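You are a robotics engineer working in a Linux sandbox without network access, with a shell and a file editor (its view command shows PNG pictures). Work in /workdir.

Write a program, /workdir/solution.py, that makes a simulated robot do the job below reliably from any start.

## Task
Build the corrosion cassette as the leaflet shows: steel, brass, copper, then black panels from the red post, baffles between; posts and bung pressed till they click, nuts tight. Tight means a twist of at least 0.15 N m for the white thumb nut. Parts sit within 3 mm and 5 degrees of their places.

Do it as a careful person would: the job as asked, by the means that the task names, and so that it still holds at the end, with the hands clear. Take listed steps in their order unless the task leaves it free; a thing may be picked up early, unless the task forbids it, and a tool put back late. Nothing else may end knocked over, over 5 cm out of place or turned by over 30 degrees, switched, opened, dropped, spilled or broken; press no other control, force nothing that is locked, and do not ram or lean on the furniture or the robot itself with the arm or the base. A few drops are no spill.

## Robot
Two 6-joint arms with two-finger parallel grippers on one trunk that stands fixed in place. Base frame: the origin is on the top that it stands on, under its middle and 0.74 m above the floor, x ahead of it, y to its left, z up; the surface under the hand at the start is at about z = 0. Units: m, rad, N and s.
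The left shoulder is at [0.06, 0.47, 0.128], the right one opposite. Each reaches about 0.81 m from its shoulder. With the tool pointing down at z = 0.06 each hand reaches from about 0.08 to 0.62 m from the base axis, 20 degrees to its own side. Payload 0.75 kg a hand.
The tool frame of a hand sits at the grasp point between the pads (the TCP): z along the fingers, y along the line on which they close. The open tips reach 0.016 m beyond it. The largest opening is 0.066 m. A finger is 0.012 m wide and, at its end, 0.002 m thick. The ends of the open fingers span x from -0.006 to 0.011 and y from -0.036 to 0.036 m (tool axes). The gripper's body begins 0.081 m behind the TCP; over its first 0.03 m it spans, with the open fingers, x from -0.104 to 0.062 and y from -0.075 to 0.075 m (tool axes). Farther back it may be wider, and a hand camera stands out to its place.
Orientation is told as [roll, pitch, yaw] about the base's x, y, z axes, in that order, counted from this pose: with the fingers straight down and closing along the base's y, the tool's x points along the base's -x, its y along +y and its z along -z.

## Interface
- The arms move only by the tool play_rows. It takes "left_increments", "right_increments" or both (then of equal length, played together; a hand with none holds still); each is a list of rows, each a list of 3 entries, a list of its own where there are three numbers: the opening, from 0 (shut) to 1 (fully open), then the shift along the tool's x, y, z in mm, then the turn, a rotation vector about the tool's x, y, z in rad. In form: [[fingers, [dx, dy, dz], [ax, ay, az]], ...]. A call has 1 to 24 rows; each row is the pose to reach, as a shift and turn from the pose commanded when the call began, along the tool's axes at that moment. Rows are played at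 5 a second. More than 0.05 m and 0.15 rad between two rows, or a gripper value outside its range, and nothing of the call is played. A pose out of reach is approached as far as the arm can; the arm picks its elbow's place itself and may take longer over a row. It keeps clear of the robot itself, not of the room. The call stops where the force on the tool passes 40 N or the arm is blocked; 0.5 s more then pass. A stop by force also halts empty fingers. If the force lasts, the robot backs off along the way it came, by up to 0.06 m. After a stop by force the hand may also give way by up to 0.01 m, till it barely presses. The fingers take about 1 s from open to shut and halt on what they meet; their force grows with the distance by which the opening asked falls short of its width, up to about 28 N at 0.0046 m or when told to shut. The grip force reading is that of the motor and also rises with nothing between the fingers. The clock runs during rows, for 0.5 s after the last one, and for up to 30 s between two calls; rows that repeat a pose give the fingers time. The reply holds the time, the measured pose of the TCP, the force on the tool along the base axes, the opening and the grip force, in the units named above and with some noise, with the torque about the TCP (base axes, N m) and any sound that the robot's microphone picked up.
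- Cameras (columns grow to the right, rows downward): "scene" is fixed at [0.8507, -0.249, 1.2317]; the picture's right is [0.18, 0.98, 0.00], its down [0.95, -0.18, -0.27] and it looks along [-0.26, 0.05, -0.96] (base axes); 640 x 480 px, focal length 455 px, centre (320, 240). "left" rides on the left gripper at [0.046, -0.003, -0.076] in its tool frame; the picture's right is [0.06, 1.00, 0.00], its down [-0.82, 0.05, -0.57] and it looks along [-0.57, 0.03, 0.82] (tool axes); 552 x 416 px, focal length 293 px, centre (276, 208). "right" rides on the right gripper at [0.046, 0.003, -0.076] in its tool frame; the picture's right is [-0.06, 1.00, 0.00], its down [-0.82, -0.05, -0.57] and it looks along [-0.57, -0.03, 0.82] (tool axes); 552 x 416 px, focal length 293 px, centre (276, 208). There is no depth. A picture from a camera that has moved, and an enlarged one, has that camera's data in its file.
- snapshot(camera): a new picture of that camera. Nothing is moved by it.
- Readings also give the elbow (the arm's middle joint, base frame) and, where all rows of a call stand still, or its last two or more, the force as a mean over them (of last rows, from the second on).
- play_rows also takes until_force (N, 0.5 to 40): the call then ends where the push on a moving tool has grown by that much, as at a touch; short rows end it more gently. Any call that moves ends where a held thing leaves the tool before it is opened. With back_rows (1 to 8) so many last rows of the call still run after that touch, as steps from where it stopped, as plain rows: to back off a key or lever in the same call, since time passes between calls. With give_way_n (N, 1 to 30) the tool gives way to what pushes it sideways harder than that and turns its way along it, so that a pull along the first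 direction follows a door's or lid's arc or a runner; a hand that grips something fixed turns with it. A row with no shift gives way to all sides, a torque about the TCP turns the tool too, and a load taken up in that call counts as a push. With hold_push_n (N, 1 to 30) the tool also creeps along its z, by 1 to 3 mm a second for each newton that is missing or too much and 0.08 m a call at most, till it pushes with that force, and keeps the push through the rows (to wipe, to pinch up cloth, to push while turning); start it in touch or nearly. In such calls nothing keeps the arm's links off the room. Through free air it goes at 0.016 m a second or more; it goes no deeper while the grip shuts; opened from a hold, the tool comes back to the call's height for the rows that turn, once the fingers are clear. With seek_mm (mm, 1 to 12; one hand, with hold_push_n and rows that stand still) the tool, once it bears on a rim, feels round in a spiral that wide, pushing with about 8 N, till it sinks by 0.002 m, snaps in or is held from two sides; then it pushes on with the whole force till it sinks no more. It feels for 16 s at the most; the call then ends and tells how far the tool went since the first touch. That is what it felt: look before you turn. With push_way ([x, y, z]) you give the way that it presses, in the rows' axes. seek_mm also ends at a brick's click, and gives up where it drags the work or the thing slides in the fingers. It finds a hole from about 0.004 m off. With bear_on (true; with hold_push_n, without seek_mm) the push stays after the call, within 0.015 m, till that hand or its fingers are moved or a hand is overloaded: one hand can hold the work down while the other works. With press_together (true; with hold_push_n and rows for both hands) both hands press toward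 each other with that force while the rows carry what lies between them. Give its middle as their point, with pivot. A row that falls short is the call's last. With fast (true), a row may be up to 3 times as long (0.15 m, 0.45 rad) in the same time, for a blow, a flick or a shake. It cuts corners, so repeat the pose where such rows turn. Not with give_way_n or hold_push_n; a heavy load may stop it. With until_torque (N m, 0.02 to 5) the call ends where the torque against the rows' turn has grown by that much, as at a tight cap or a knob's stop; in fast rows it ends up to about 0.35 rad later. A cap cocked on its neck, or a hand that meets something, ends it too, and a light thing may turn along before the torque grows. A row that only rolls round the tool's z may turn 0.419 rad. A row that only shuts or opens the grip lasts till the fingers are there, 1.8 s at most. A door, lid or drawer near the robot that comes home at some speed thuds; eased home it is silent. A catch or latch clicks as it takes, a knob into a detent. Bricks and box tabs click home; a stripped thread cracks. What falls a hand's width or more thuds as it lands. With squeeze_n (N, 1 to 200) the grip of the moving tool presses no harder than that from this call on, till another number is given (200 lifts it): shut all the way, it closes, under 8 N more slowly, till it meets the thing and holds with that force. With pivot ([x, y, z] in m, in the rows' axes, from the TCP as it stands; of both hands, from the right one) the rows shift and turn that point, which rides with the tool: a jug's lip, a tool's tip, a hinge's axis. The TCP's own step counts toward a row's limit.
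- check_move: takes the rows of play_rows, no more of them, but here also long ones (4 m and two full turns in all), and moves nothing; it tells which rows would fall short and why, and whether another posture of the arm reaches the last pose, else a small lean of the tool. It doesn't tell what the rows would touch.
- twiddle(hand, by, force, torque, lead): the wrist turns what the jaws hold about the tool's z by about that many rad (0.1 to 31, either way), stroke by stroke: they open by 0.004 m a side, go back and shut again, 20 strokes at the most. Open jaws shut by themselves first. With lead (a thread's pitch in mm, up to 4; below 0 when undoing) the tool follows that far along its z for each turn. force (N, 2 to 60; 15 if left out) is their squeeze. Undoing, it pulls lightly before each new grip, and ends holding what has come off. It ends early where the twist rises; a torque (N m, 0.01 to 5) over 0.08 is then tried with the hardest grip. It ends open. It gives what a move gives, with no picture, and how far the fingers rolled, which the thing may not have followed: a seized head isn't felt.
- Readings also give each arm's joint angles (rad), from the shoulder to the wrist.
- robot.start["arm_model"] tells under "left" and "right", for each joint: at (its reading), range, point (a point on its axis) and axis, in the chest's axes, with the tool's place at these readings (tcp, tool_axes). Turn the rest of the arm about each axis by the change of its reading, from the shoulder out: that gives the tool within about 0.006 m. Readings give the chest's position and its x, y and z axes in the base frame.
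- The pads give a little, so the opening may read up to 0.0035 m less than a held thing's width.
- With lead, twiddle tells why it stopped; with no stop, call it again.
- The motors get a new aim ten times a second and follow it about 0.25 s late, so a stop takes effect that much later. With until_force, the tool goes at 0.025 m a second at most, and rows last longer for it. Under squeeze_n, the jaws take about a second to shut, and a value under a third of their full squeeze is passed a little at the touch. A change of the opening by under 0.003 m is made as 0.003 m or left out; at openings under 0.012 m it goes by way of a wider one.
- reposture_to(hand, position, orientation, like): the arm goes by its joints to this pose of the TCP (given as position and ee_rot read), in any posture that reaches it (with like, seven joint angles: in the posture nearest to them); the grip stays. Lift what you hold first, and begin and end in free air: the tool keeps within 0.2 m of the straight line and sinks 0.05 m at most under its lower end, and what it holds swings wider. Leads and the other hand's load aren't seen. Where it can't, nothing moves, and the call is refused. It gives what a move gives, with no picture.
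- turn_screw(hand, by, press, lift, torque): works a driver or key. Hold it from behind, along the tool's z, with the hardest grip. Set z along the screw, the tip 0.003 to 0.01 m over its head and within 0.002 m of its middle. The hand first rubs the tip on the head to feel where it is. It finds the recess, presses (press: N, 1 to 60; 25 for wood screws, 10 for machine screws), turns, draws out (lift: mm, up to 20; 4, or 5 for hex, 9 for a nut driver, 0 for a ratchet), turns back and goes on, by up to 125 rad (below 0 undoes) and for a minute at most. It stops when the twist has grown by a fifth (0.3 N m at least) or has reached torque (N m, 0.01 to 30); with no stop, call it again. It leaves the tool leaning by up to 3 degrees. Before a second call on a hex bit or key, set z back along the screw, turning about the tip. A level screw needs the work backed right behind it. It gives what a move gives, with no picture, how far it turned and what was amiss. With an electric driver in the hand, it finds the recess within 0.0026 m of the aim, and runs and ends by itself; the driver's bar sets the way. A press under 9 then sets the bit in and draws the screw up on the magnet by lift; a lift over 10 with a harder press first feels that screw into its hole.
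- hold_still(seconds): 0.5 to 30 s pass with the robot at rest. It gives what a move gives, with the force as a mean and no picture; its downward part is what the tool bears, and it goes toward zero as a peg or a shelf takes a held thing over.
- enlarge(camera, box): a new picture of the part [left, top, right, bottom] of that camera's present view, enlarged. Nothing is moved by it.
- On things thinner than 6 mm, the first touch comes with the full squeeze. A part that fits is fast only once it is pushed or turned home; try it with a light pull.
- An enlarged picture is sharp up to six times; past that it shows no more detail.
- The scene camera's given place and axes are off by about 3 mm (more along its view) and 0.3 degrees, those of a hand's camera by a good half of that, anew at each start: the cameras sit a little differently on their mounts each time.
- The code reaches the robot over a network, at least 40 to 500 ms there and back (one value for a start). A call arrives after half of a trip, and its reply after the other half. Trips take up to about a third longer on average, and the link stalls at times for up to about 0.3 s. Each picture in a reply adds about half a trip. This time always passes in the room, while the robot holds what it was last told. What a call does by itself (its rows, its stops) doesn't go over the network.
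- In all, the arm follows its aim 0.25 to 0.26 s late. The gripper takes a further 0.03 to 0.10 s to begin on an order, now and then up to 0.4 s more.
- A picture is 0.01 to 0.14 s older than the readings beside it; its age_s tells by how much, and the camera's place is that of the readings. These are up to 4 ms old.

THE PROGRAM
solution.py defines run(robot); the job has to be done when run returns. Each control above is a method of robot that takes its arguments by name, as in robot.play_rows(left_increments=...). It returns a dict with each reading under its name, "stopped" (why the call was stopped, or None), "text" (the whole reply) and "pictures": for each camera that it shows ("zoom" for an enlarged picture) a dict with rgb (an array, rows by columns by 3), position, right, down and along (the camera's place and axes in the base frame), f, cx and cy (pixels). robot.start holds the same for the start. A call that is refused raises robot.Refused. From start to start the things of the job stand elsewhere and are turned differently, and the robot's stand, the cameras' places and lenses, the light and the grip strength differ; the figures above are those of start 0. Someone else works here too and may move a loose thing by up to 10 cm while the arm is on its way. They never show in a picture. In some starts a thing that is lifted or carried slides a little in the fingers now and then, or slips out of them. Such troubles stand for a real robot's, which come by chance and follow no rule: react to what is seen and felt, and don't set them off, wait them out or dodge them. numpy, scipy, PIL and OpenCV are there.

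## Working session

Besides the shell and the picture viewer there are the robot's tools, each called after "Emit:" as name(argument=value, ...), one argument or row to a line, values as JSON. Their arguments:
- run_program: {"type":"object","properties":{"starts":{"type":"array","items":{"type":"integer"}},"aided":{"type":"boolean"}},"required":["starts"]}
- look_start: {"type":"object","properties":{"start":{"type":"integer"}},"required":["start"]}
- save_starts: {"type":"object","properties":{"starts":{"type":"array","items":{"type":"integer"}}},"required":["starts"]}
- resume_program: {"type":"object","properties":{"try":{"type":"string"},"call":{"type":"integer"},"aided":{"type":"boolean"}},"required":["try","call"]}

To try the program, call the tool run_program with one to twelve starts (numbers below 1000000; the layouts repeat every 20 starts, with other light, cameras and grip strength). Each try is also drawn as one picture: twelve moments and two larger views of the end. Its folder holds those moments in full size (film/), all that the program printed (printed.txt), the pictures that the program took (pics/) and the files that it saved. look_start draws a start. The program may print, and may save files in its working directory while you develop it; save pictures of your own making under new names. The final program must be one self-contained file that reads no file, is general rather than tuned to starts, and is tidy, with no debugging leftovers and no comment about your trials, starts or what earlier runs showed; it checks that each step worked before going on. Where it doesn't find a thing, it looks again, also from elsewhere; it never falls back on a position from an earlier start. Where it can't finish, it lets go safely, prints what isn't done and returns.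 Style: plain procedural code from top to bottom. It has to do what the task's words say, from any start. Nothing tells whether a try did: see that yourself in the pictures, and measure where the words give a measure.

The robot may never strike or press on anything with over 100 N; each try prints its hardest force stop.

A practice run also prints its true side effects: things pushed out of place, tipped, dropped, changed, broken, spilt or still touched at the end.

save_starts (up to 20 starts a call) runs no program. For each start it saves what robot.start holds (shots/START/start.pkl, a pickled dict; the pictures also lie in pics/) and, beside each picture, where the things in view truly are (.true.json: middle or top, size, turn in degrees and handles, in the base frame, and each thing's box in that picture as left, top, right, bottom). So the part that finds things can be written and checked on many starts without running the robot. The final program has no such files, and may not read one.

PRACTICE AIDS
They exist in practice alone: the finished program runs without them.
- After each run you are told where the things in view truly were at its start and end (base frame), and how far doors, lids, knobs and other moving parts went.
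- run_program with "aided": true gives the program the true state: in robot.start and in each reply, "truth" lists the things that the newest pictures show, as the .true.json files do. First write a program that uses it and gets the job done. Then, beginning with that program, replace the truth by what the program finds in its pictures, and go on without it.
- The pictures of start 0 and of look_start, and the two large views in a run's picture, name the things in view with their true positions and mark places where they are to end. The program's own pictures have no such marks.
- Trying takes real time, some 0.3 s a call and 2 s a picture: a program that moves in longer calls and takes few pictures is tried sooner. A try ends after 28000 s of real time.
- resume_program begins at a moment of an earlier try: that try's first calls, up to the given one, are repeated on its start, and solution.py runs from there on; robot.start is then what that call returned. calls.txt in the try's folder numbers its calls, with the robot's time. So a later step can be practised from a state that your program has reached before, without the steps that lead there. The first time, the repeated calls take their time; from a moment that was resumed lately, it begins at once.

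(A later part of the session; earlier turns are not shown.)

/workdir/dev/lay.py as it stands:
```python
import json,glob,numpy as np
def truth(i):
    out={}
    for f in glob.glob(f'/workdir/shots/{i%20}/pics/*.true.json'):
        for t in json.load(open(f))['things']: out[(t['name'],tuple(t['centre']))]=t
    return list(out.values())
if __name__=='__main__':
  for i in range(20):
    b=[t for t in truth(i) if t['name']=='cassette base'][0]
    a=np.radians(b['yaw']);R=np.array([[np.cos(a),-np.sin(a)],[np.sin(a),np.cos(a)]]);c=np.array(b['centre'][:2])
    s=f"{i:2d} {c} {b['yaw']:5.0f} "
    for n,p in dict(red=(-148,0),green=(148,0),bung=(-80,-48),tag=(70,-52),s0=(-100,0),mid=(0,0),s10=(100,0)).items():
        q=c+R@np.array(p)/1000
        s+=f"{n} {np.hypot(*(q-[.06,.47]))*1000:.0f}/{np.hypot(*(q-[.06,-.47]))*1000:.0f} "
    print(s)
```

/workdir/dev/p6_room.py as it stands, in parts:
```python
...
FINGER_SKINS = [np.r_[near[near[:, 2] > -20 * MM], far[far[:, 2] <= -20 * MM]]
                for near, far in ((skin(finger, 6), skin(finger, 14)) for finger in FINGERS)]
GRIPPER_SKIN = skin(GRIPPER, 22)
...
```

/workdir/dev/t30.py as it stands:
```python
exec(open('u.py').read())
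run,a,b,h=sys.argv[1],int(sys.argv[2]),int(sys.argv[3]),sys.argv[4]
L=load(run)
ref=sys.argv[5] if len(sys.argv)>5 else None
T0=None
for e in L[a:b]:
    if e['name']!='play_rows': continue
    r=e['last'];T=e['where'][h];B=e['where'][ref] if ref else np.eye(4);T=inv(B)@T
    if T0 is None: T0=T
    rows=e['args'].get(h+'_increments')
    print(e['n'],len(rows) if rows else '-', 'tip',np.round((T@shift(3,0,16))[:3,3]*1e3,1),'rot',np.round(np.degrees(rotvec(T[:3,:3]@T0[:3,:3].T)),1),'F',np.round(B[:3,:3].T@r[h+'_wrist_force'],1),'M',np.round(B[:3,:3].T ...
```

```bash
cd /workdir/dev; sed -n '/STEP 2 /,/STEP 3 /p' ../runs/023_start125/log.txt | cut -c1-130 | head -70; python3 t30.py 023_start125 125 138 left | cut -c1-160; grep -h -B1 -A1 STRAY ../runs/023_start1{21,25,31}/log.txt | grep -A1 STRAY | grep fit | cut -c1-110
```

```text
[125] STEP 2 blue rail t 251.4 real 295
[125] > close_in left rail 2  0.01
[128]   fit left rack True 0.96 120 [0.0, 0.0, -0.6] [0.1, -0.2, 0.0]
[128]   fit left rail 2 True 0.94 350 [0.9, -0.7, 1.3] [0.1, 0.0, 0.2]
[128] > rule_out_lookalikes rail 2 
[128] < rule_out_lookalikes None [636.0, 123.0, 0.0] [-0.01, -0.0, 1.0] -96
[137] TROUBLE the left hand has missed the rail 2
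[137] > take_stock_again
[148]   fit scene base True 0.85 350 [0.2, 0.5, -1.0] [0.2, -0.1, -0.2]
[148]   fit scene board True 0.94 350 [0.0, -0.5, -0.3] [0.2, -0.1, -0.1]
[148]   fit scene rack True 0.83 350 [-0.0, -0.2, 0.9] [-0.0, 0.0, -0.0]
[148]   fit scene panel 0 True 0.88 72 [-0.2, 0.5, 0.1] [-0.1, -0.1, -0.1]
[148]   fit scene panel 1 True 0.9 72 [-0.4, 0.4, 0.1] [-0.1, 0.2, 0.3]
[148]   fit scene panel 2 True 0.95 65 [0.0, 0.7, 0.0] [0.0, -0.3, -0.3]
[148]   fit scene panel 4 True 0.99 55 [-0.1, 0.5, 0.1] [0.0, -0.1, -0.1]
[148]   fit scene panel 5 True 0.96 55 [-0.2, 0.2, 0.0] [-0.1, 0.3, 0.1]
[148]   fit scene panel 6 True 0.91 45 [-0.5, 0.4, 0.0] [-0.1, 0.3, 0.2]
[148]   fit scene panel 7 True 0.92 35 [0.0, 0.7, 0.0] [-0.1, 0.2, -0.0]
[148]   fit scene panel 8 True 0.64 52 [-0.1, -1.5, -0.0] [0.5, -3.3, -0.6]
[148]   fit scene panel 9 True 1.0 46 [-0.0, 0.6, 0.0] [-0.0, 0.0, -0.1]
[148]   fit scene panel 10 True 0.8 37 [0.0, 0.7, 0.0] [-0.1, 0.1, -0.2]
[148]   fit scene panel 11 True 0.78 28 [-0.0, 0.7, 0.0] [-0.1, -0.1, -0.2]
[148]   fit scene tag True 0.97 49 [-0.2, -0.0, 0.0] [0.0, 0.1, 0.0]
[148]   fit scene keeper True 0.96 350 [0.2, 0.3, -0.2] [0.0, -0.1, 0.1]
[148]   fit scene red post True 0.93 116 [-0.2, 0.1, 0.1] [-0.2, 0.2, 0.0]
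[148]   fit scene green post True 0.97 119 [-0.1, 0.1, 0.0] [-0.1, 0.1, 0.0]
[148]   fit scene rail 2 False 0.52 350 [0.2, -0.9, 0.1] [0.0, 0.1, 0.2]
[148]   fit scene nut 1 True 0.93 117 [-0.1, 0.2, 0.0] [0.1, 0.3, 0.0]
[148]   fit scene nut 2 True 0.98 117 [0.0, 0.1, -0.0] [0.1, -0.3, 0.0]
[148] > find_loose rail 2 
[149]   fit scene rail 2 True 0.88 350 [-0.3, 0.2, 0.7] [0.4, 0.4, -0.2]
[149] < find_loose True [633.0, 122.0, 0.0] [-0.0, -0.0, 1.0]
[149] STEP 2 blue rail t 292.6 real 344
[149] > close_in left rail 2  0.01
[151]   fit left base True 0.82 36 [-0.5, -0.1, 1.1] [0.1, 0.3, 0.1]
[151]   fit left rack True 0.94 127 [-0.6, -0.5, -1.7] [0.0, -0.3, 0.0]
[151]   fit left rail 2 True 0.91 350 [0.6, -0.8, 0.3] [0.1, -0.1, 0.1]
[151] > rule_out_lookalikes rail 2 
[151] < rule_out_lookalikes None [633.0, 122.0, 1.0] [-0.0, -0.0, 1.0] -94
[154] < close_in True tilt 46 bend 0.66 w 13.4 [1.8, -1.6, 0.2]
[156]   fit left rail 2 True 0.94 350 [0.6, -2.6, 1.4] [0.1, 0.6, -0.4]
[156] > insert rail 2 
[160]   fit right base True 0.91 350 [-0.1, 0.5, 0.5] [0.1, -0.0, -0.0]
[160]   fit right rail 2 True 0.94 350 [-1.7, -0.8, -1.1] [-0.7, 0.1, -0.1]
[161]   fit left base True 0.96 350 [-0.2, 0.1, -0.1] [0.0, -0.2, 0.1]
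[161]   fit left rail 2 True 0.96 350 [0.4, -0.1, 0.3] [-0.1, -0.3, 0.0]
[163]   fit right base True 0.92 350 [-0.0, 0.4, -0.1] [0.1, 0.1, 0.1]
[163]   fit right rail 2 True 0.92 350 [-0.1, -0.0, -0.3] [-0.2, 0.1, 0.1]
[164]   fit left base True 0.93 350 [0.1, -0.1, 0.2] [0.1, -0.2, -0.0]
[164]   fit left rail 2 True 0.97 350 [-0.1, 0.1, 0.1] [-0.0, -0.1, 0.0]
[164] > lower rail 2  
[170]   fit right base True 0.92 350 [-0.1, -0.3, -0.2] [-0.1, 0.1, 0.1]
[170]   fit right rail 2 True 0.94 350 [0.5, 0.4, -0.0] [0.7, 0.0, -0.1]
[171]   fit left base True 0.88 214 [0.3, -0.1, 0.1] [-0.1, -0.3, 0.0]
[171]   fit left rail 2 True 0.98 350 [-0.4, -0.3, 0.2] [-0.2, 0.0, 0.1]
[171] < lower True [-0.0, 0.0, -0.0] 0.6 tilt 46 bend 1.53
[174]   fit right base True 0.95 350 [0.1, 0.0, 0.0] [-0.0, 0.1, -0.0]
[174]   fit right rail 2 True 0.92 350 [1.2, -0.9, 3.4] [-3.4, -0.4, 0.1]
[175]   fit left base True 0.85 350 [-0.1, 0.2, 0.2] [-0.0, -0.1, -0.0]
[175]   fit left rail 2 True 0.94 350 [-0.0, 0.0, 0.1] [0.4, 0.0, 0.2]
[175] < insert None [0.0, -0.4, 0.1] 2.5
[175] STEP 3 steel panel t 340.6 real 401
125 24 tip [569.  101.7 126.6] rot [0. 0. 0.] F [ 19.6 -10.2   0. ] M [ 0.21  0.13 -0.18] w 0.0504 cmd [ -6.2 -76.3 -47.5]  
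126 20 tip [623.4 160.5  40.1] rot [ 13.3 -49.2 -43. ] F [1.6 0.2 4.9] M [ 0.11  0.16 -0.28] w 0.0504 cmd [ 27.  114.2  53.1]  
128 3 tip [627.1 147.3  28. ] rot [ 12.9 -49.  -43. ] F [-14.7   5.7   2.9] M [-0.09  0.23 -0.23] w 0.0274 cmd [-6.3  2.3 16.5]  
129 2 tip [628.9 148.6  28.2] rot [ 13.5 -49.  -43. ] F [-12.7   5.9   2. ] M [-0.12  0.23 -0.19] w 0.0274 cmd [ 1.2  1.8 -0.7]  
130 4 tip [641.3 131.5  15.6] rot [ 13.7 -49.6 -42.6] F [-14.    6.8   6.1] M [-0.08  0.16 -0.15] w 0.0276 cmd [-1.9 -0.3 28.2]  
131 2 tip [642.3 131.   15.2] rot [ 13.5 -49.7 -42.1] F [ 8.1 -1.   7. ] M [ 0.12  0.07 -0.28] w 0.0278 cmd [ 3.7 -7.3  3.4]  
132 2 tip [641.5 131.1  15.4] rot [ 13.2 -49.7 -42.3] F [0.  0.9 8.7] M [ 0.08 -0.41  0.2 ] w 0.0281 cmd [ 1.2 -3.   1.3]  
133 2 tip [641.5 131.2  15.4] rot [ 13.1 -49.8 -42.3] F [ 9.  -2.3  8.1] M [ 0.12 -0.08 -0.11] w 0.0281 cmd [ 0.7 -1.2  1.1]  
134 3 tip [642.3 132.4  17.2] rot [ 13.4 -50.1 -42.5] F [3.1 1.6 9.7] M [-0.05  0.12 -0.23] w 0.0173 cmd [0 0 0]  
135 3 tip [640.8 131.4  15.8] rot [ 13.3 -49.6 -42.4] F [-1.4  1.6  9.9] M [ 0.15 -0.33  0.14] w 0.0276 cmd [0 0 0]  
136 6 tip [621.3 159.5  37.9] rot [ 13.1 -48.6 -43.2] F [17.1 -7.1 -5.9] M [ 0.16 -0.21  0.17] w 0.0271 cmd [-11.8  10.9 -62. ]  
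137 3 tip [620.9 159.5  38.3] rot [ 12.9 -48.5 -43.2] F [16.4 -5.4 -6.5] M [ 0.14 -0.26  0.16] w 0.0331 cmd [0 0 0]  
[94]   fit left board True 0.78 29 [0.4, -1.5, 0.2] [-0.6, 0.3, -0.1]
[139]   fit left rail 1 True 0.94 350 [-3.3, -1.2, -2.7] [-1.3, 0.9, -0.5]
[359]   fit left base True 0.9 151 [-0.3, 0.9, -0.5] [0.3, 0.5, -0.5]
[368]   fit left panel 11 True 0.88 161 [1.1, 7.7, -4.0] [3.9, -0.8, 0.8]
[438]   fit left base True 0.93 127 [0.7, 1.0, 1.1] [0.7, 0.5, -0.2]
[448]   fit left panel 7 True 0.94 176 [1.2, 3.3, -1.1] [1.1, -0.8, 0.0]
[630]   fit left red post True 0.93 255 [0.3, 2.9, 6.0] [2.6, 0.5, 0.4]
[1023]   fit left keeper True 0.94 247 [1.5, -1.9, -4.2] [-0.6, 0.3, 0.3]
[1023]   fit left nut 2 True 0.9 234 [-1.5, 2.7, -3.2] [0.3, -0.1, 0.1]
[1036]   fit left base True 0.81 78 [1.1, -2.6, 11.9] [-1.0, -0.2, -0.5]
[1036]   fit left keeper True 0.99 202 [-0.1, -3.0, -8.7] [-0.6, -1.1, -1.0]
[1036]   fit left nut 2 True 0.86 215 [-0.6, 1.9, -10.7] [1.3, 0.8, -0.0]
[1395]   fit left tag True 0.98 185 [4.4, -1.6, -3.7] [-1.4, -4.6, -0.5]
[1415]   fit left base True 0.78 190 [-1.4, 4.9, -13.5] [1.5, -1.4, 1.9]
[48]   fit left board True 0.89 155 [0.6, -2.9, 2.2] [-0.9, -0.3, -0.2]
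[95]   fit left base True 0.92 106 [-3.6, -0.6, 1.2] [0.6, 0.8, 0.1]
[316]   fit right panel 11 True 0.89 192 [0.4, -1.0, -0.1] [-0.1, -0.0, 0.8]
[373]   fit right panel 7 True 0.92 189 [0.1, -2.0, -0.4] [-0.2, 0.1, 1.0]
[391]   fit right panel 8 True 0.99 118 [5.9, 0.7, -0.9] [-1.5, -2.6, 0.5]
[434]   fit right panel 4 True 0.94 274 [-0.1, 0.1, 1.8] [-1.2, 3.1, -0.1]
[443]   fit right panel 4 True 0.93 207 [-0.5, 2.7, -3.1] [4.7, 0.7, -0.7]
[460]   fit left panel 4 True 0.96 156 [-1.5, -0.2, -0.4] [3.3, -0.4, -0.7]
[485]   fit right panel 5 True 0.98 211 [0.6, 2.0, -4.4] [5.0, -0.0, 0.4]
[500]   fit left panel 5 True 0.99 106 [-1.2, 2.8, -3.5] [2.6, -1.3, -0.8]
[571]   fit left panel 10 True 1.0 143 [0.3, -0.5, -1.0] [0.1, -2.6, -0.9]
[664]   fit left board True 0.89 232 [-2.8, -0.1, 1.2] [-0.2, 0.0, 0.1]
[946]   fit right base True 1.0 25 [1.1, 0.3, 0.0] [0.3, 0.8, 0.1]
[515]   fit right base True 0.82 350 [0.7, -5.6, 1.4] [-1.0, -0.2, -0.3]
[585]   fit right green post True 0.93 139 [1.4, 1.7, -1.7] [1.8, -1.5, 0.4]
[648]   fit left base True 0.87 44 [-7.0, -3.0, 2.6] [0.9, -2.1, 0.8]
[663]   fit left base True 0.96 33 [-0.8, 0.0, 0.6] [0.0, 0.1, -0.0]
[686]   fit left base True 1.0 28 [-0.2, -0.0, -0.0] [0.0, -0.0, 0.0]
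[855]   fit left base True 0.9 200 [2.8, -0.0, 1.3] [-0.2, 0.4, 0.2]
[855]   fit left keeper True 0.97 187 [4.1, -0.0, 2.2] [-0.2, -0.6, -0.5]
[864]   fit left nut 1 True 0.9 226 [-2.3, -0.5, 1.5] [-0.2, 1.6, -0.1]
```

```bash
cd /workdir/dev; cp -r /workdir/dev /workdir/dev_023; grep -h "< insert" ../runs/023_start1{21,25,31,39}/log.txt | awk '{print $NF}' | tr '\n' ' '; echo; cat sim.py; python3 -c "
exec(open('u.py').read())
print(len(GRIPPER_SKIN),[len(f) for f in FINGER_SKINS])"
```

```text
0.4 0.3 0.4 0.3 0.3 0.1 0.4 0.6 0.2 0.2 0.5 0.3 0.5 0.1 0.4 0.7 0.4 1.6 0.7 1.1 0.9 0.1 2.5 0.5 0.4 4.9 0.2 0.2 0.4 0.4 0.4 0.6 0.4 1.1 0.9 0.6 1.1 0.3 0.4 1.0 0.8 0.5 2.3 0.3 0.1 0.4 0.2 0.3 0.4 0.2 0.5 0.2 0.7 0.2 0.3 0.3 0.5 0.1 0.7 0.4 0.7 0.5 8.1 7.5 0.7 0.4 0.4 0.4 0.2 0.4 0.5 0.6 0.8 0.5 2.6 0.5 0.5 0.9 0.5 0.5 0.7 1.0 0.8 1.3 
# dry run of the planning on a layout: perfect arms, no pictures
exec(open('/workdir/dev/u.py').read())
from lay import truth
import time,traceback
VERB=0
def say(*a):
    if VERB or a[0]=='PLAN': OUT.append(a)
def teleport(hand,path,free=True,**o):
    ARM[hand]['q']=np.array(path[-1]);ARM[hand]['width']=max(ARM[hand]['opening'],NODES[ARM[hand]['holds']]['width'] if ARM[hand]['holds'] else 0)
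    if np.isnan(ARM[hand]['q']).any(): raise Exception('nan')
play=teleport
def set_fingers(hand,opening,**o):
    ARM[hand]['opening']=min(opening,FULL_OPENING);ARM[hand]['width']=ARM[hand]['opening'] if opening else WANT[0]
_ci=close_in;WANT=[0]
def close_in(hand,name,grip,width,*a,**k):
    WANT[0]=width;OUT.append(('PLAN',0,min(COST+[np.inf])));COST.clear();r=_ci(hand,name,grip,width,*a,**k);OUT.append(('g',hand[0],round(angle(where(hand)[:3,2],-Z)),round(joints(hand)[2],2)));return r
_lg=let_go
def let_go(hand,*a,**k):
    OUT.append(('p',hand[0],round(angle(where(hand)[:3,2],-Z)),round(joints(hand)[2],2)));_lg(hand,*a,**k)
look=lambda c,names,p:[True]*len(names)
picture_of=lambda *a,**k:None;measure=lambda *a,**k:True;rule_out_lookalikes=lambda *a:None
def bear_down(*a): LINK['clicks']+=1
def is_seated(n): return True
def screw_down(n,seat):
    map_room([n]);r=best_stroke(where('base')@moved(seat,2*MM*Z));OUT.append(('X',f"{r[0][0]}{angle(r[1][:3,2],-Z):.0f}/{r[2]-r[3]}"))
_bt=best_take
def best_take(*a):
    r=_bt(*a);COST.append(r[0]);return r
COST=[]
def layout(i):
    shot(i);tr=truth(i);g=lambda n:[t for t in tr if t['name']==n]
    tf=lambda t:frame(turn(Z,t['yaw']),np.r_[t['centre'][:2],0])
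    B=tf(g('cassette base')[0]);K=tf(g('keeper bar')[0]);K=K if K[0,0]>0 else K@frame(turn(Z,180));R=tf(g('purple lot tag')[0])@shift(-30,-152,0)
    for n,f,T in(('base',BASE,B),('rack',RACK,R),('board',BOARD,K),('leaflet',LEAFLET,frame(p=[B[0,3]-.16-.07*abs(B[0,0]),B[1,3]+.02,0]))): set_node(n,T,doubt(1,1),form=f,known=True)
    cols='white brass white - white black steel copper copper steel black brass'.split()
    for k,(x,y) in enumerate(RACK_SLOTS):
        if cols[k]!='-': add_part(f'panel {k}','panel',cols[k],'rack',shift(x,y,6))
    add_part('tag','tag','purple','rack',shift(30,152,6));add_part('keeper','keeper','grey','board',shift(0,0,14))
    for c,(x,y) in zip(('red','green'),CUPS): add_part(c+' post','post',c,'board',shift(x,y,20))
    r=np.random.default_rng(i)
    for k,t in enumerate(g('slotted rail')):
        T=tf(t);T=T@frame(turn(Z,180));add_part(f'rail {k+1}','rail','blue','base',inv(B)@moved(T,(t['centre'][2]-.011)*Z));attach(f'rail {k+1}',None)
    add_part('nut 1','nut','white','board',shift(6.5,52,6))
    P=LOOSE.get(i,((r.uniform(.3,.62),K[1,3]+r.uniform(.11,.16)),(K[0,3]+.16,K[1,3]+r.uniform(-.1,-.05))))
    for n,p,pose in(('nut 2',P[0],np.eye(4)),('bung',P[1],frame(turn(Z,r.uniform(0,360))@turn(X,90)))):
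        map_room();add_part(n,n.split()[0],'white' if 'nut' in n else 'orange','base',inv(B)@let_rest(KINDS[n.split()[0]],moved(pose,np.r_[p,0])[None])[0]);attach(n,None)
    for h in HANDS: ARM[h]['q']=resting_posture(h)
    map_room()
LOOSE={0:((.672,.262),(.700,.330)),1:((.519,.358),(.318,.329)),2:((.574,.076),(.612,-.103)),3:((.24,.293),(.622,.073)),4:((.642,.163),(.66,.264)),5:((.392,.519),(.658,.482)),6:((.621,.449),(.624,.268)),7:((.509,.474),(.626,.199)),8:((.451,.458),(.646,.066)),9:((.592,.476),(.431,.442))}
if __name__=='__main__':
  for i in map(int,sys.argv[1].split(',')):
    layout(i);t=time.time();line=f'L{i} '
    for k,st in enumerate(steps()):
        OUT=[];COST.clear()
        if len(sys.argv)>2 and st[1] not in sys.argv[2]:
            set_node(parts_left(*st[:2])[0],st[2],doubt(.3,.3),'base',done=True);continue
        try: do_step(*st)
        except Trouble as e:
            OUT.append(('X',e));n=[n for n in NODES if NODES[n].get('kind') is KINDS[st[1]] and NODES[n]['colour']==st[0] and not NODES[n].get('done')][0]
            set_node(n,st[2],doubt(.3,.3),'base',done=True)
            for h in HANDS: ARM[h].update(holds=None,q=resting_posture(h))
        c=[o[2] for o in OUT if o[0]=='PLAN'][:1]
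        line+=f"{st[1][:3]}[{c[0] if c else np.inf:.0f}]"+''.join(f"{o[1].upper() if o[0]=='g' else '>'}{o[2]}" +(f"b{o[3]:.1f}"[0:4].replace('b0','b') if o[3]<.65 else '') if o[0] in 'gp' else f"!{o[1]}!" if o[0]=='X' else '' for o in OUT)+' '
    print(line,round(time.time()-t),'s',flush=True)
124 [118, 132]
```

```bash
cd /workdir/dev; (python3 sim.py 0,1,2,3,4,5,6,7,8,9 > s1_old.txt 2>&1 &  python3 sim.py 10,11,12,13,14,15,16,17,18,19 > s2_old.txt 2>&1; wait); cat s1_old.txt s2_old.txt | cut -c1-420
```

```text
L0 bun[14]L30>0R45>45 rai[10]L15R57>45 rai[4]L30>30 pan[0]R30>30 pan[3]R15>15 pan[3]R30>30 pan[4]R30>30 pan[4]R30>30 pan[5]R30>30b.6 pan[7]R30L81>45 pan[7]R30L18>45 pan[7]R15L5R10L51>45 pan[7]R30L40>45 pan[7]R30L6>45 pos[6]L60R27>30 pos[0]L15>15 kee[5]L45>45 nut[5]L15>15R15>15!r15/140! nut[1]L45>45!l30/120! tag[12]R60>60  52 s
L1 bun[12]L15>15R45>45 rai[8]L15R39>45 rai[7]L30R37>30 pan[0]R0>0 pan[3]R15>15 pan[3]R15>15 pan[3]R15>15 pan[3]R30>30 pan[4]R15>15 pan[8]R15>15b.6 pan[8]R15L45>60 pan[7]R15L45>60 pan[8]R15L34>60 pan[8]R15L41>60 pos[6]L60R38>30 pos[1]L45>45 kee[7]L30R30>30 nut[6]L15>15R30>30!r0/180! nut[1]L45>45!l45/70! tag[4]R45>45  43 s
L2 bun[14]R30>0R45>45 rai[7]L30R32>45 rai[7]L45>45b.6 pan[0]R0>0 pan[2]R0>0 pan[2]R0>0 pan[2]R0>0 pan[2]R0>0 pan[3]R15>15 pan[3]R15>15 pan[2]R30>30 pan[4]R30>30 pan[5]R30>30 pan[12]R15L52R64>45 pos[6]L60R65>30 pos[0]L30>30 kee[7]L30R46>45 nut[6]L30>30R30>30!r0/180! nut[1]L45>45!l30/90! tag[3]R30>30  42 s
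L3 bun[21]L45>45R33>60 rai[3]R30>30 rai[7]L30!no free way for the right arm! pan[0]R0>0 pan[2]R0>0 pan[2]R0>0 pan[2]R0>0 pan[2]R0>0 pan[2]R15>15 pan[2]R0>0 pan[3]R0>0 pan[6]R0>0 pan[8]R15L47>60 pan[7]R15L46>60 pos[6]L60R72>30 pos[1]L45>45 kee[7]L30R36>30 nut[6]L30>30R15>15!r0/180! nut[1]L45>45!l30/60! tag[1]R15>15  45 s
L4 bun[15]L30>30R45>45 rai[10]L15>15b.5 rai[3]L30>30 pan[0]R30>30 pan[3]R30>30 pan[3]R30>30 pan[3]R30>30 pan[4]R30>30 pan[4]R60>60 pan[4]R45>45 pan[6]R30>30b.6 pan[4]R60>60 pan[6]R45>45 pan[7]R30L50>60 pos[6]L60R61>30 pos[0]L0>0 kee[3]L30>30 nut[5]L0>0R30>30!r30/90! nut[1]L45>45!l0/180! tag[6]R45L14>30  39 s
L5 bun[13]L30>30R45>45 rai[4]L15>15 rai[9]L49>45 pan[1]R30>30 pan[4]R30>30 pan[3]R45>45 pan[3]R60>60 pan[3]R60>60 pan[3]R60>60 pan[4]R60>60 pan[7]R30L66>45 pan[7]R30L38>45 pan[7]R30L45>45 pan[7]R30L66>60 pos[6]L60R38>30 pos[0]L0>0 kee[2]L30>30 nut[2]L60>60!r30/80! nut[0]L0>0!l0/180! tag[6]R45L58>15  36 s
L6 bun[14]L30>0R45>45 rai[4]L30>30 rai[3]L30>30 pan[0]R15>15 pan[3]R15>15 pan[2]R30>30 pan[3]R15>15 pan[4]R30>30 pan[3]R60>60 pan[5]R45>45 pan[7]R30L33>45 pan[7]R15L35>60 pan[7]R60L42>15 pan[7]R30L39>45 pos[5]L45>45 pos[0]L15>15 kee[3]L30>30 nut[2]L60>60!r0/180! nut[1]L15>15!l0/180! tag[4]R45>45  31 s
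L7 bun[15]L47>45R60>30 rai[4]L30>30 rai[3]L30>30 pan[0]R15>15 pan[2]R15>15 pan[3]R15>15 pan[3]R30>30 pan[4]R45>45 pan[4]R45>45 pan[5]R45>45 pan[7]R30L36>45 pan[7]R15L62>60 pan[7]R30L57>45 pan[7]R30L56>45 pos[6]L60R20>30 pos[0]L0>0 kee[3]L30>30 nut[2]L60>60!r0/180! nut[1]L15>15!l0/180! tag[7]R30L56>30  38 s
L8 bun[19]L60b.5>30R45>45 rai[8]L15R50>45 rai[4]L45>45 pan[0]R30>30 pan[3]R30>30 pan[3]R30>30 pan[4]R30>30 pan[4]R30>30 pan[8]R30>30b.6 pan[11]R30L24>45 pan[8]R30L34>45 pan[7]R15L19R48L24>45 pan[7]R30L39>45 pan[7]R30L43>45 pos[6]L60R27>30 pos[0]L30>30 kee[7]L45>45 nut[6]L15>15R15>15!r30/130! nut[1]L30>30!l30/110! tag[16]R30L61>60  44 s
L9 bun[13]L0>45R45>45 rai[10]L15R45>45 rai[3]L45>45 pan[0]R15>15 pan[2]R30>30 pan[2]R30>30 pan[3]R30>30 pan[3]R30>30 pan[4]R30>30 pan[4]R45>45 pan[7]R30L55>45 pan[7]R15L26>60 pan[7]R30L23>45 pan[7]R30L51>45 pos[6]L60R44>30 pos[0]L15>15 kee[5]L45>45 nut[5]L15>15R15>15!r15/150! nut[1]L15>15!l30/120! tag[8]R45L30>30  44 s
L10 bun[13]L30>30R45>45 rai[5]L45>45 rai[3]L45>45 pan[0]R15>15 pan[2]R0>0 pan[2]R0>0 pan[3]R15>15 pan[3]R15>15 pan[3]R30>30 pan[2]R30>30 pan[3]R30>30 pan[4]R30>30 pan[4]R60>60 pan[7]R30L53>45 pos[6]L60R76>30 pos[0]L15>15 kee[3]L45>45 nut[5]L15>15R15>15!r0/180! nut[1]L15>15!l30/140! tag[5]R45>45  49 s
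L11 bun[14]L30>0R45>45 rai[8]L15R40>45 rai[19]L46b.6R75L68>30 pan[0]R15>15 pan[3]R15>15 pan[2]R15>15 pan[2]R15>15 pan[3]R15>15 pan[3]R30>30 pan[4]R30>30 pan[5]R30>30 pan[7]R15L48R62>45 pan[7]R30L46>45 pan[7]R15L48R57L36>45 pos[6]L60R71>30 pos[0]L15>15 kee[3]L45>45 nut[5]L15>15R15>15!r0/180! nut[1]L15>15!l30/130! tag[6]R45>45  43 s
L12 bun[14]L47>45R45>45 rai[12]L0R71L90>45 rai[3]L30>30 pan[1]R30>30 pan[3]R30>30 pan[3]R30>30 pan[3]R60>60 pan[4]R45>45 pan[4]R60>60 pan[4]R60>60 pan[12]R30L54R63>45 pan[8]R30L10>45 pan[7]R30L27>45 pan[7]R30L66>60 pos[6]L60R69>30 pos[0]L15>15 kee[4]L30>30 nut[6]L0>0R45>45!r30/90! nut[1]L15>15!l15/150! tag[6]R30L54>30  44 s
L13 bun[13]L45>45R45>45 rai[5]L45>45 rai[3]L30>30 pan[0]R30>30 pan[3]R30>30 pan[3]R30>30 pan[4]R45>45 pan[7]R45>45 pan[7]R15L46>45 pan[7]R15L28>45 pan[7]R30L45>45 pan[7]R30L53>45 pan[7]R30L52>45 pan[7]R30L38>45 pos[6]L60R62>30 pos[0]L15>15 kee[4]L45>45 nut[8]L60>60b.6!r30/120! nut[1]L15>15!l30/130! tag[8]R30L52>30  44 s
L14 bun[7]L30>60 rai[4]L30>30 rai[3]L30>30 pan[0]R30>30 pan[3]R30>30 pan[3]R30>30 pan[3]R30>30 pan[3]R30>30 pan[3]R30>30 pan[3]R45>45 pan[4]R30>30 pan[3]R60>60 pan[4]R60>60 pan[5]R60>60 pos[6]L60R55>30 pos[0]L0>0 kee[2]L30>30 nut[6]L60>60b.6!r30/110! nut[1]L0>0!l0/180! tag[6]R45L29>30  25 s
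L15 bun[14]L45>45R45>45 rai[9]L15R39>45 rai[3]L45>45 pan[0]R15>15 pan[2]R0>0 pan[2]R0>0 pan[2]R15>15 pan[3]R15>15 pan[3]R30>30 pan[2]R15>15 pan[3]R15>15 pan[3]R30>30 pan[3]R30>30 pan[4]R30>30 pos[6]L60R65>30 pos[0]L15>15 kee[3]L45>45 nut[5]L15>15R15>15!r0/180! nut[1]L15>15!l30/120! tag[5]R45>45  38 s
L16 bun[18]L30b.6>15R45>45 rai[9]L15R41>45 rai[4]L45>45 pan[0]R0>0 pan[3]R15>15 pan[2]R0>0 pan[2]R0>0 pan[3]R15>15 pan[2]R15>15 pan[2]R30>30 pan[3]R30>30 pan[5]R30>30 pan[7]R30L29>45 pan[7]R15L50>60 pos[6]L60R44>30 pos[0]L30>30 kee[7]L30R48>45 nut[5]L15>15R15>15!r0/180! nut[1]L30>30!l30/90! tag[4]R30>30  39 s
L17 bun[13]L45>45R60>30 rai[4]L30>30 rai[3]L30>30 pan[0]R30>30 pan[3]R30>30 pan[3]R30>30 pan[4]R30>30 pan[4]R45>45 pan[5]R45>45 pan[5]R45>45 pan[7]R30L58>45 pan[7]R60L70>15 pan[7]R30L35>45 pan[7]R30L61>45 pos[6]L60R45>30 pos[0]L0>0 kee[3]L30>30 nut[2]L60>60!r30/140! nut[1]L15>15!l0/180! tag[7]R45L54>30  40 s
L18 bun[13]L47>45R45>45 rai[7]L30>30b.6 rai[3]L30>30 pan[0]R0>0 pan[2]R0>0 pan[2]R0>0 pan[2]R15>15 pan[2]R30>30 pan[2]R30>30 pan[3]R30>30 pan[4]R30>30 pan[5]R30>30 pan[7]R30L35>45 pan[7]R30L25>45 pos[6]L60R62>30 pos[0]L15>15 kee[2]L45>45 nut[5]L60>60b.5!r0/180! nut[1]L15>15!l15/140! tag[4]R45>45  36 s
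L19 bun[14]L45>0R45>45 rai[9]L49>45 rai[3]L30>30 pan[0]R30>30 pan[3]R30>30 pan[3]R30>30 pan[3]R45>45 pan[6]R45>45 pan[7]R15L10>45 pan[7]R15L24>45 pan[7]R30L42>45 pan[7]R30L15>45 pan[7]R30L33>45 pan[7]R30L47>45 pos[6]L60R70>30 pos[0]L15>15 kee[4]L30>30 nut[6]L15>15R15>15!r30/120! nut[1]L15>15!l30/130! tag[8]R45L46>30  42 s
```

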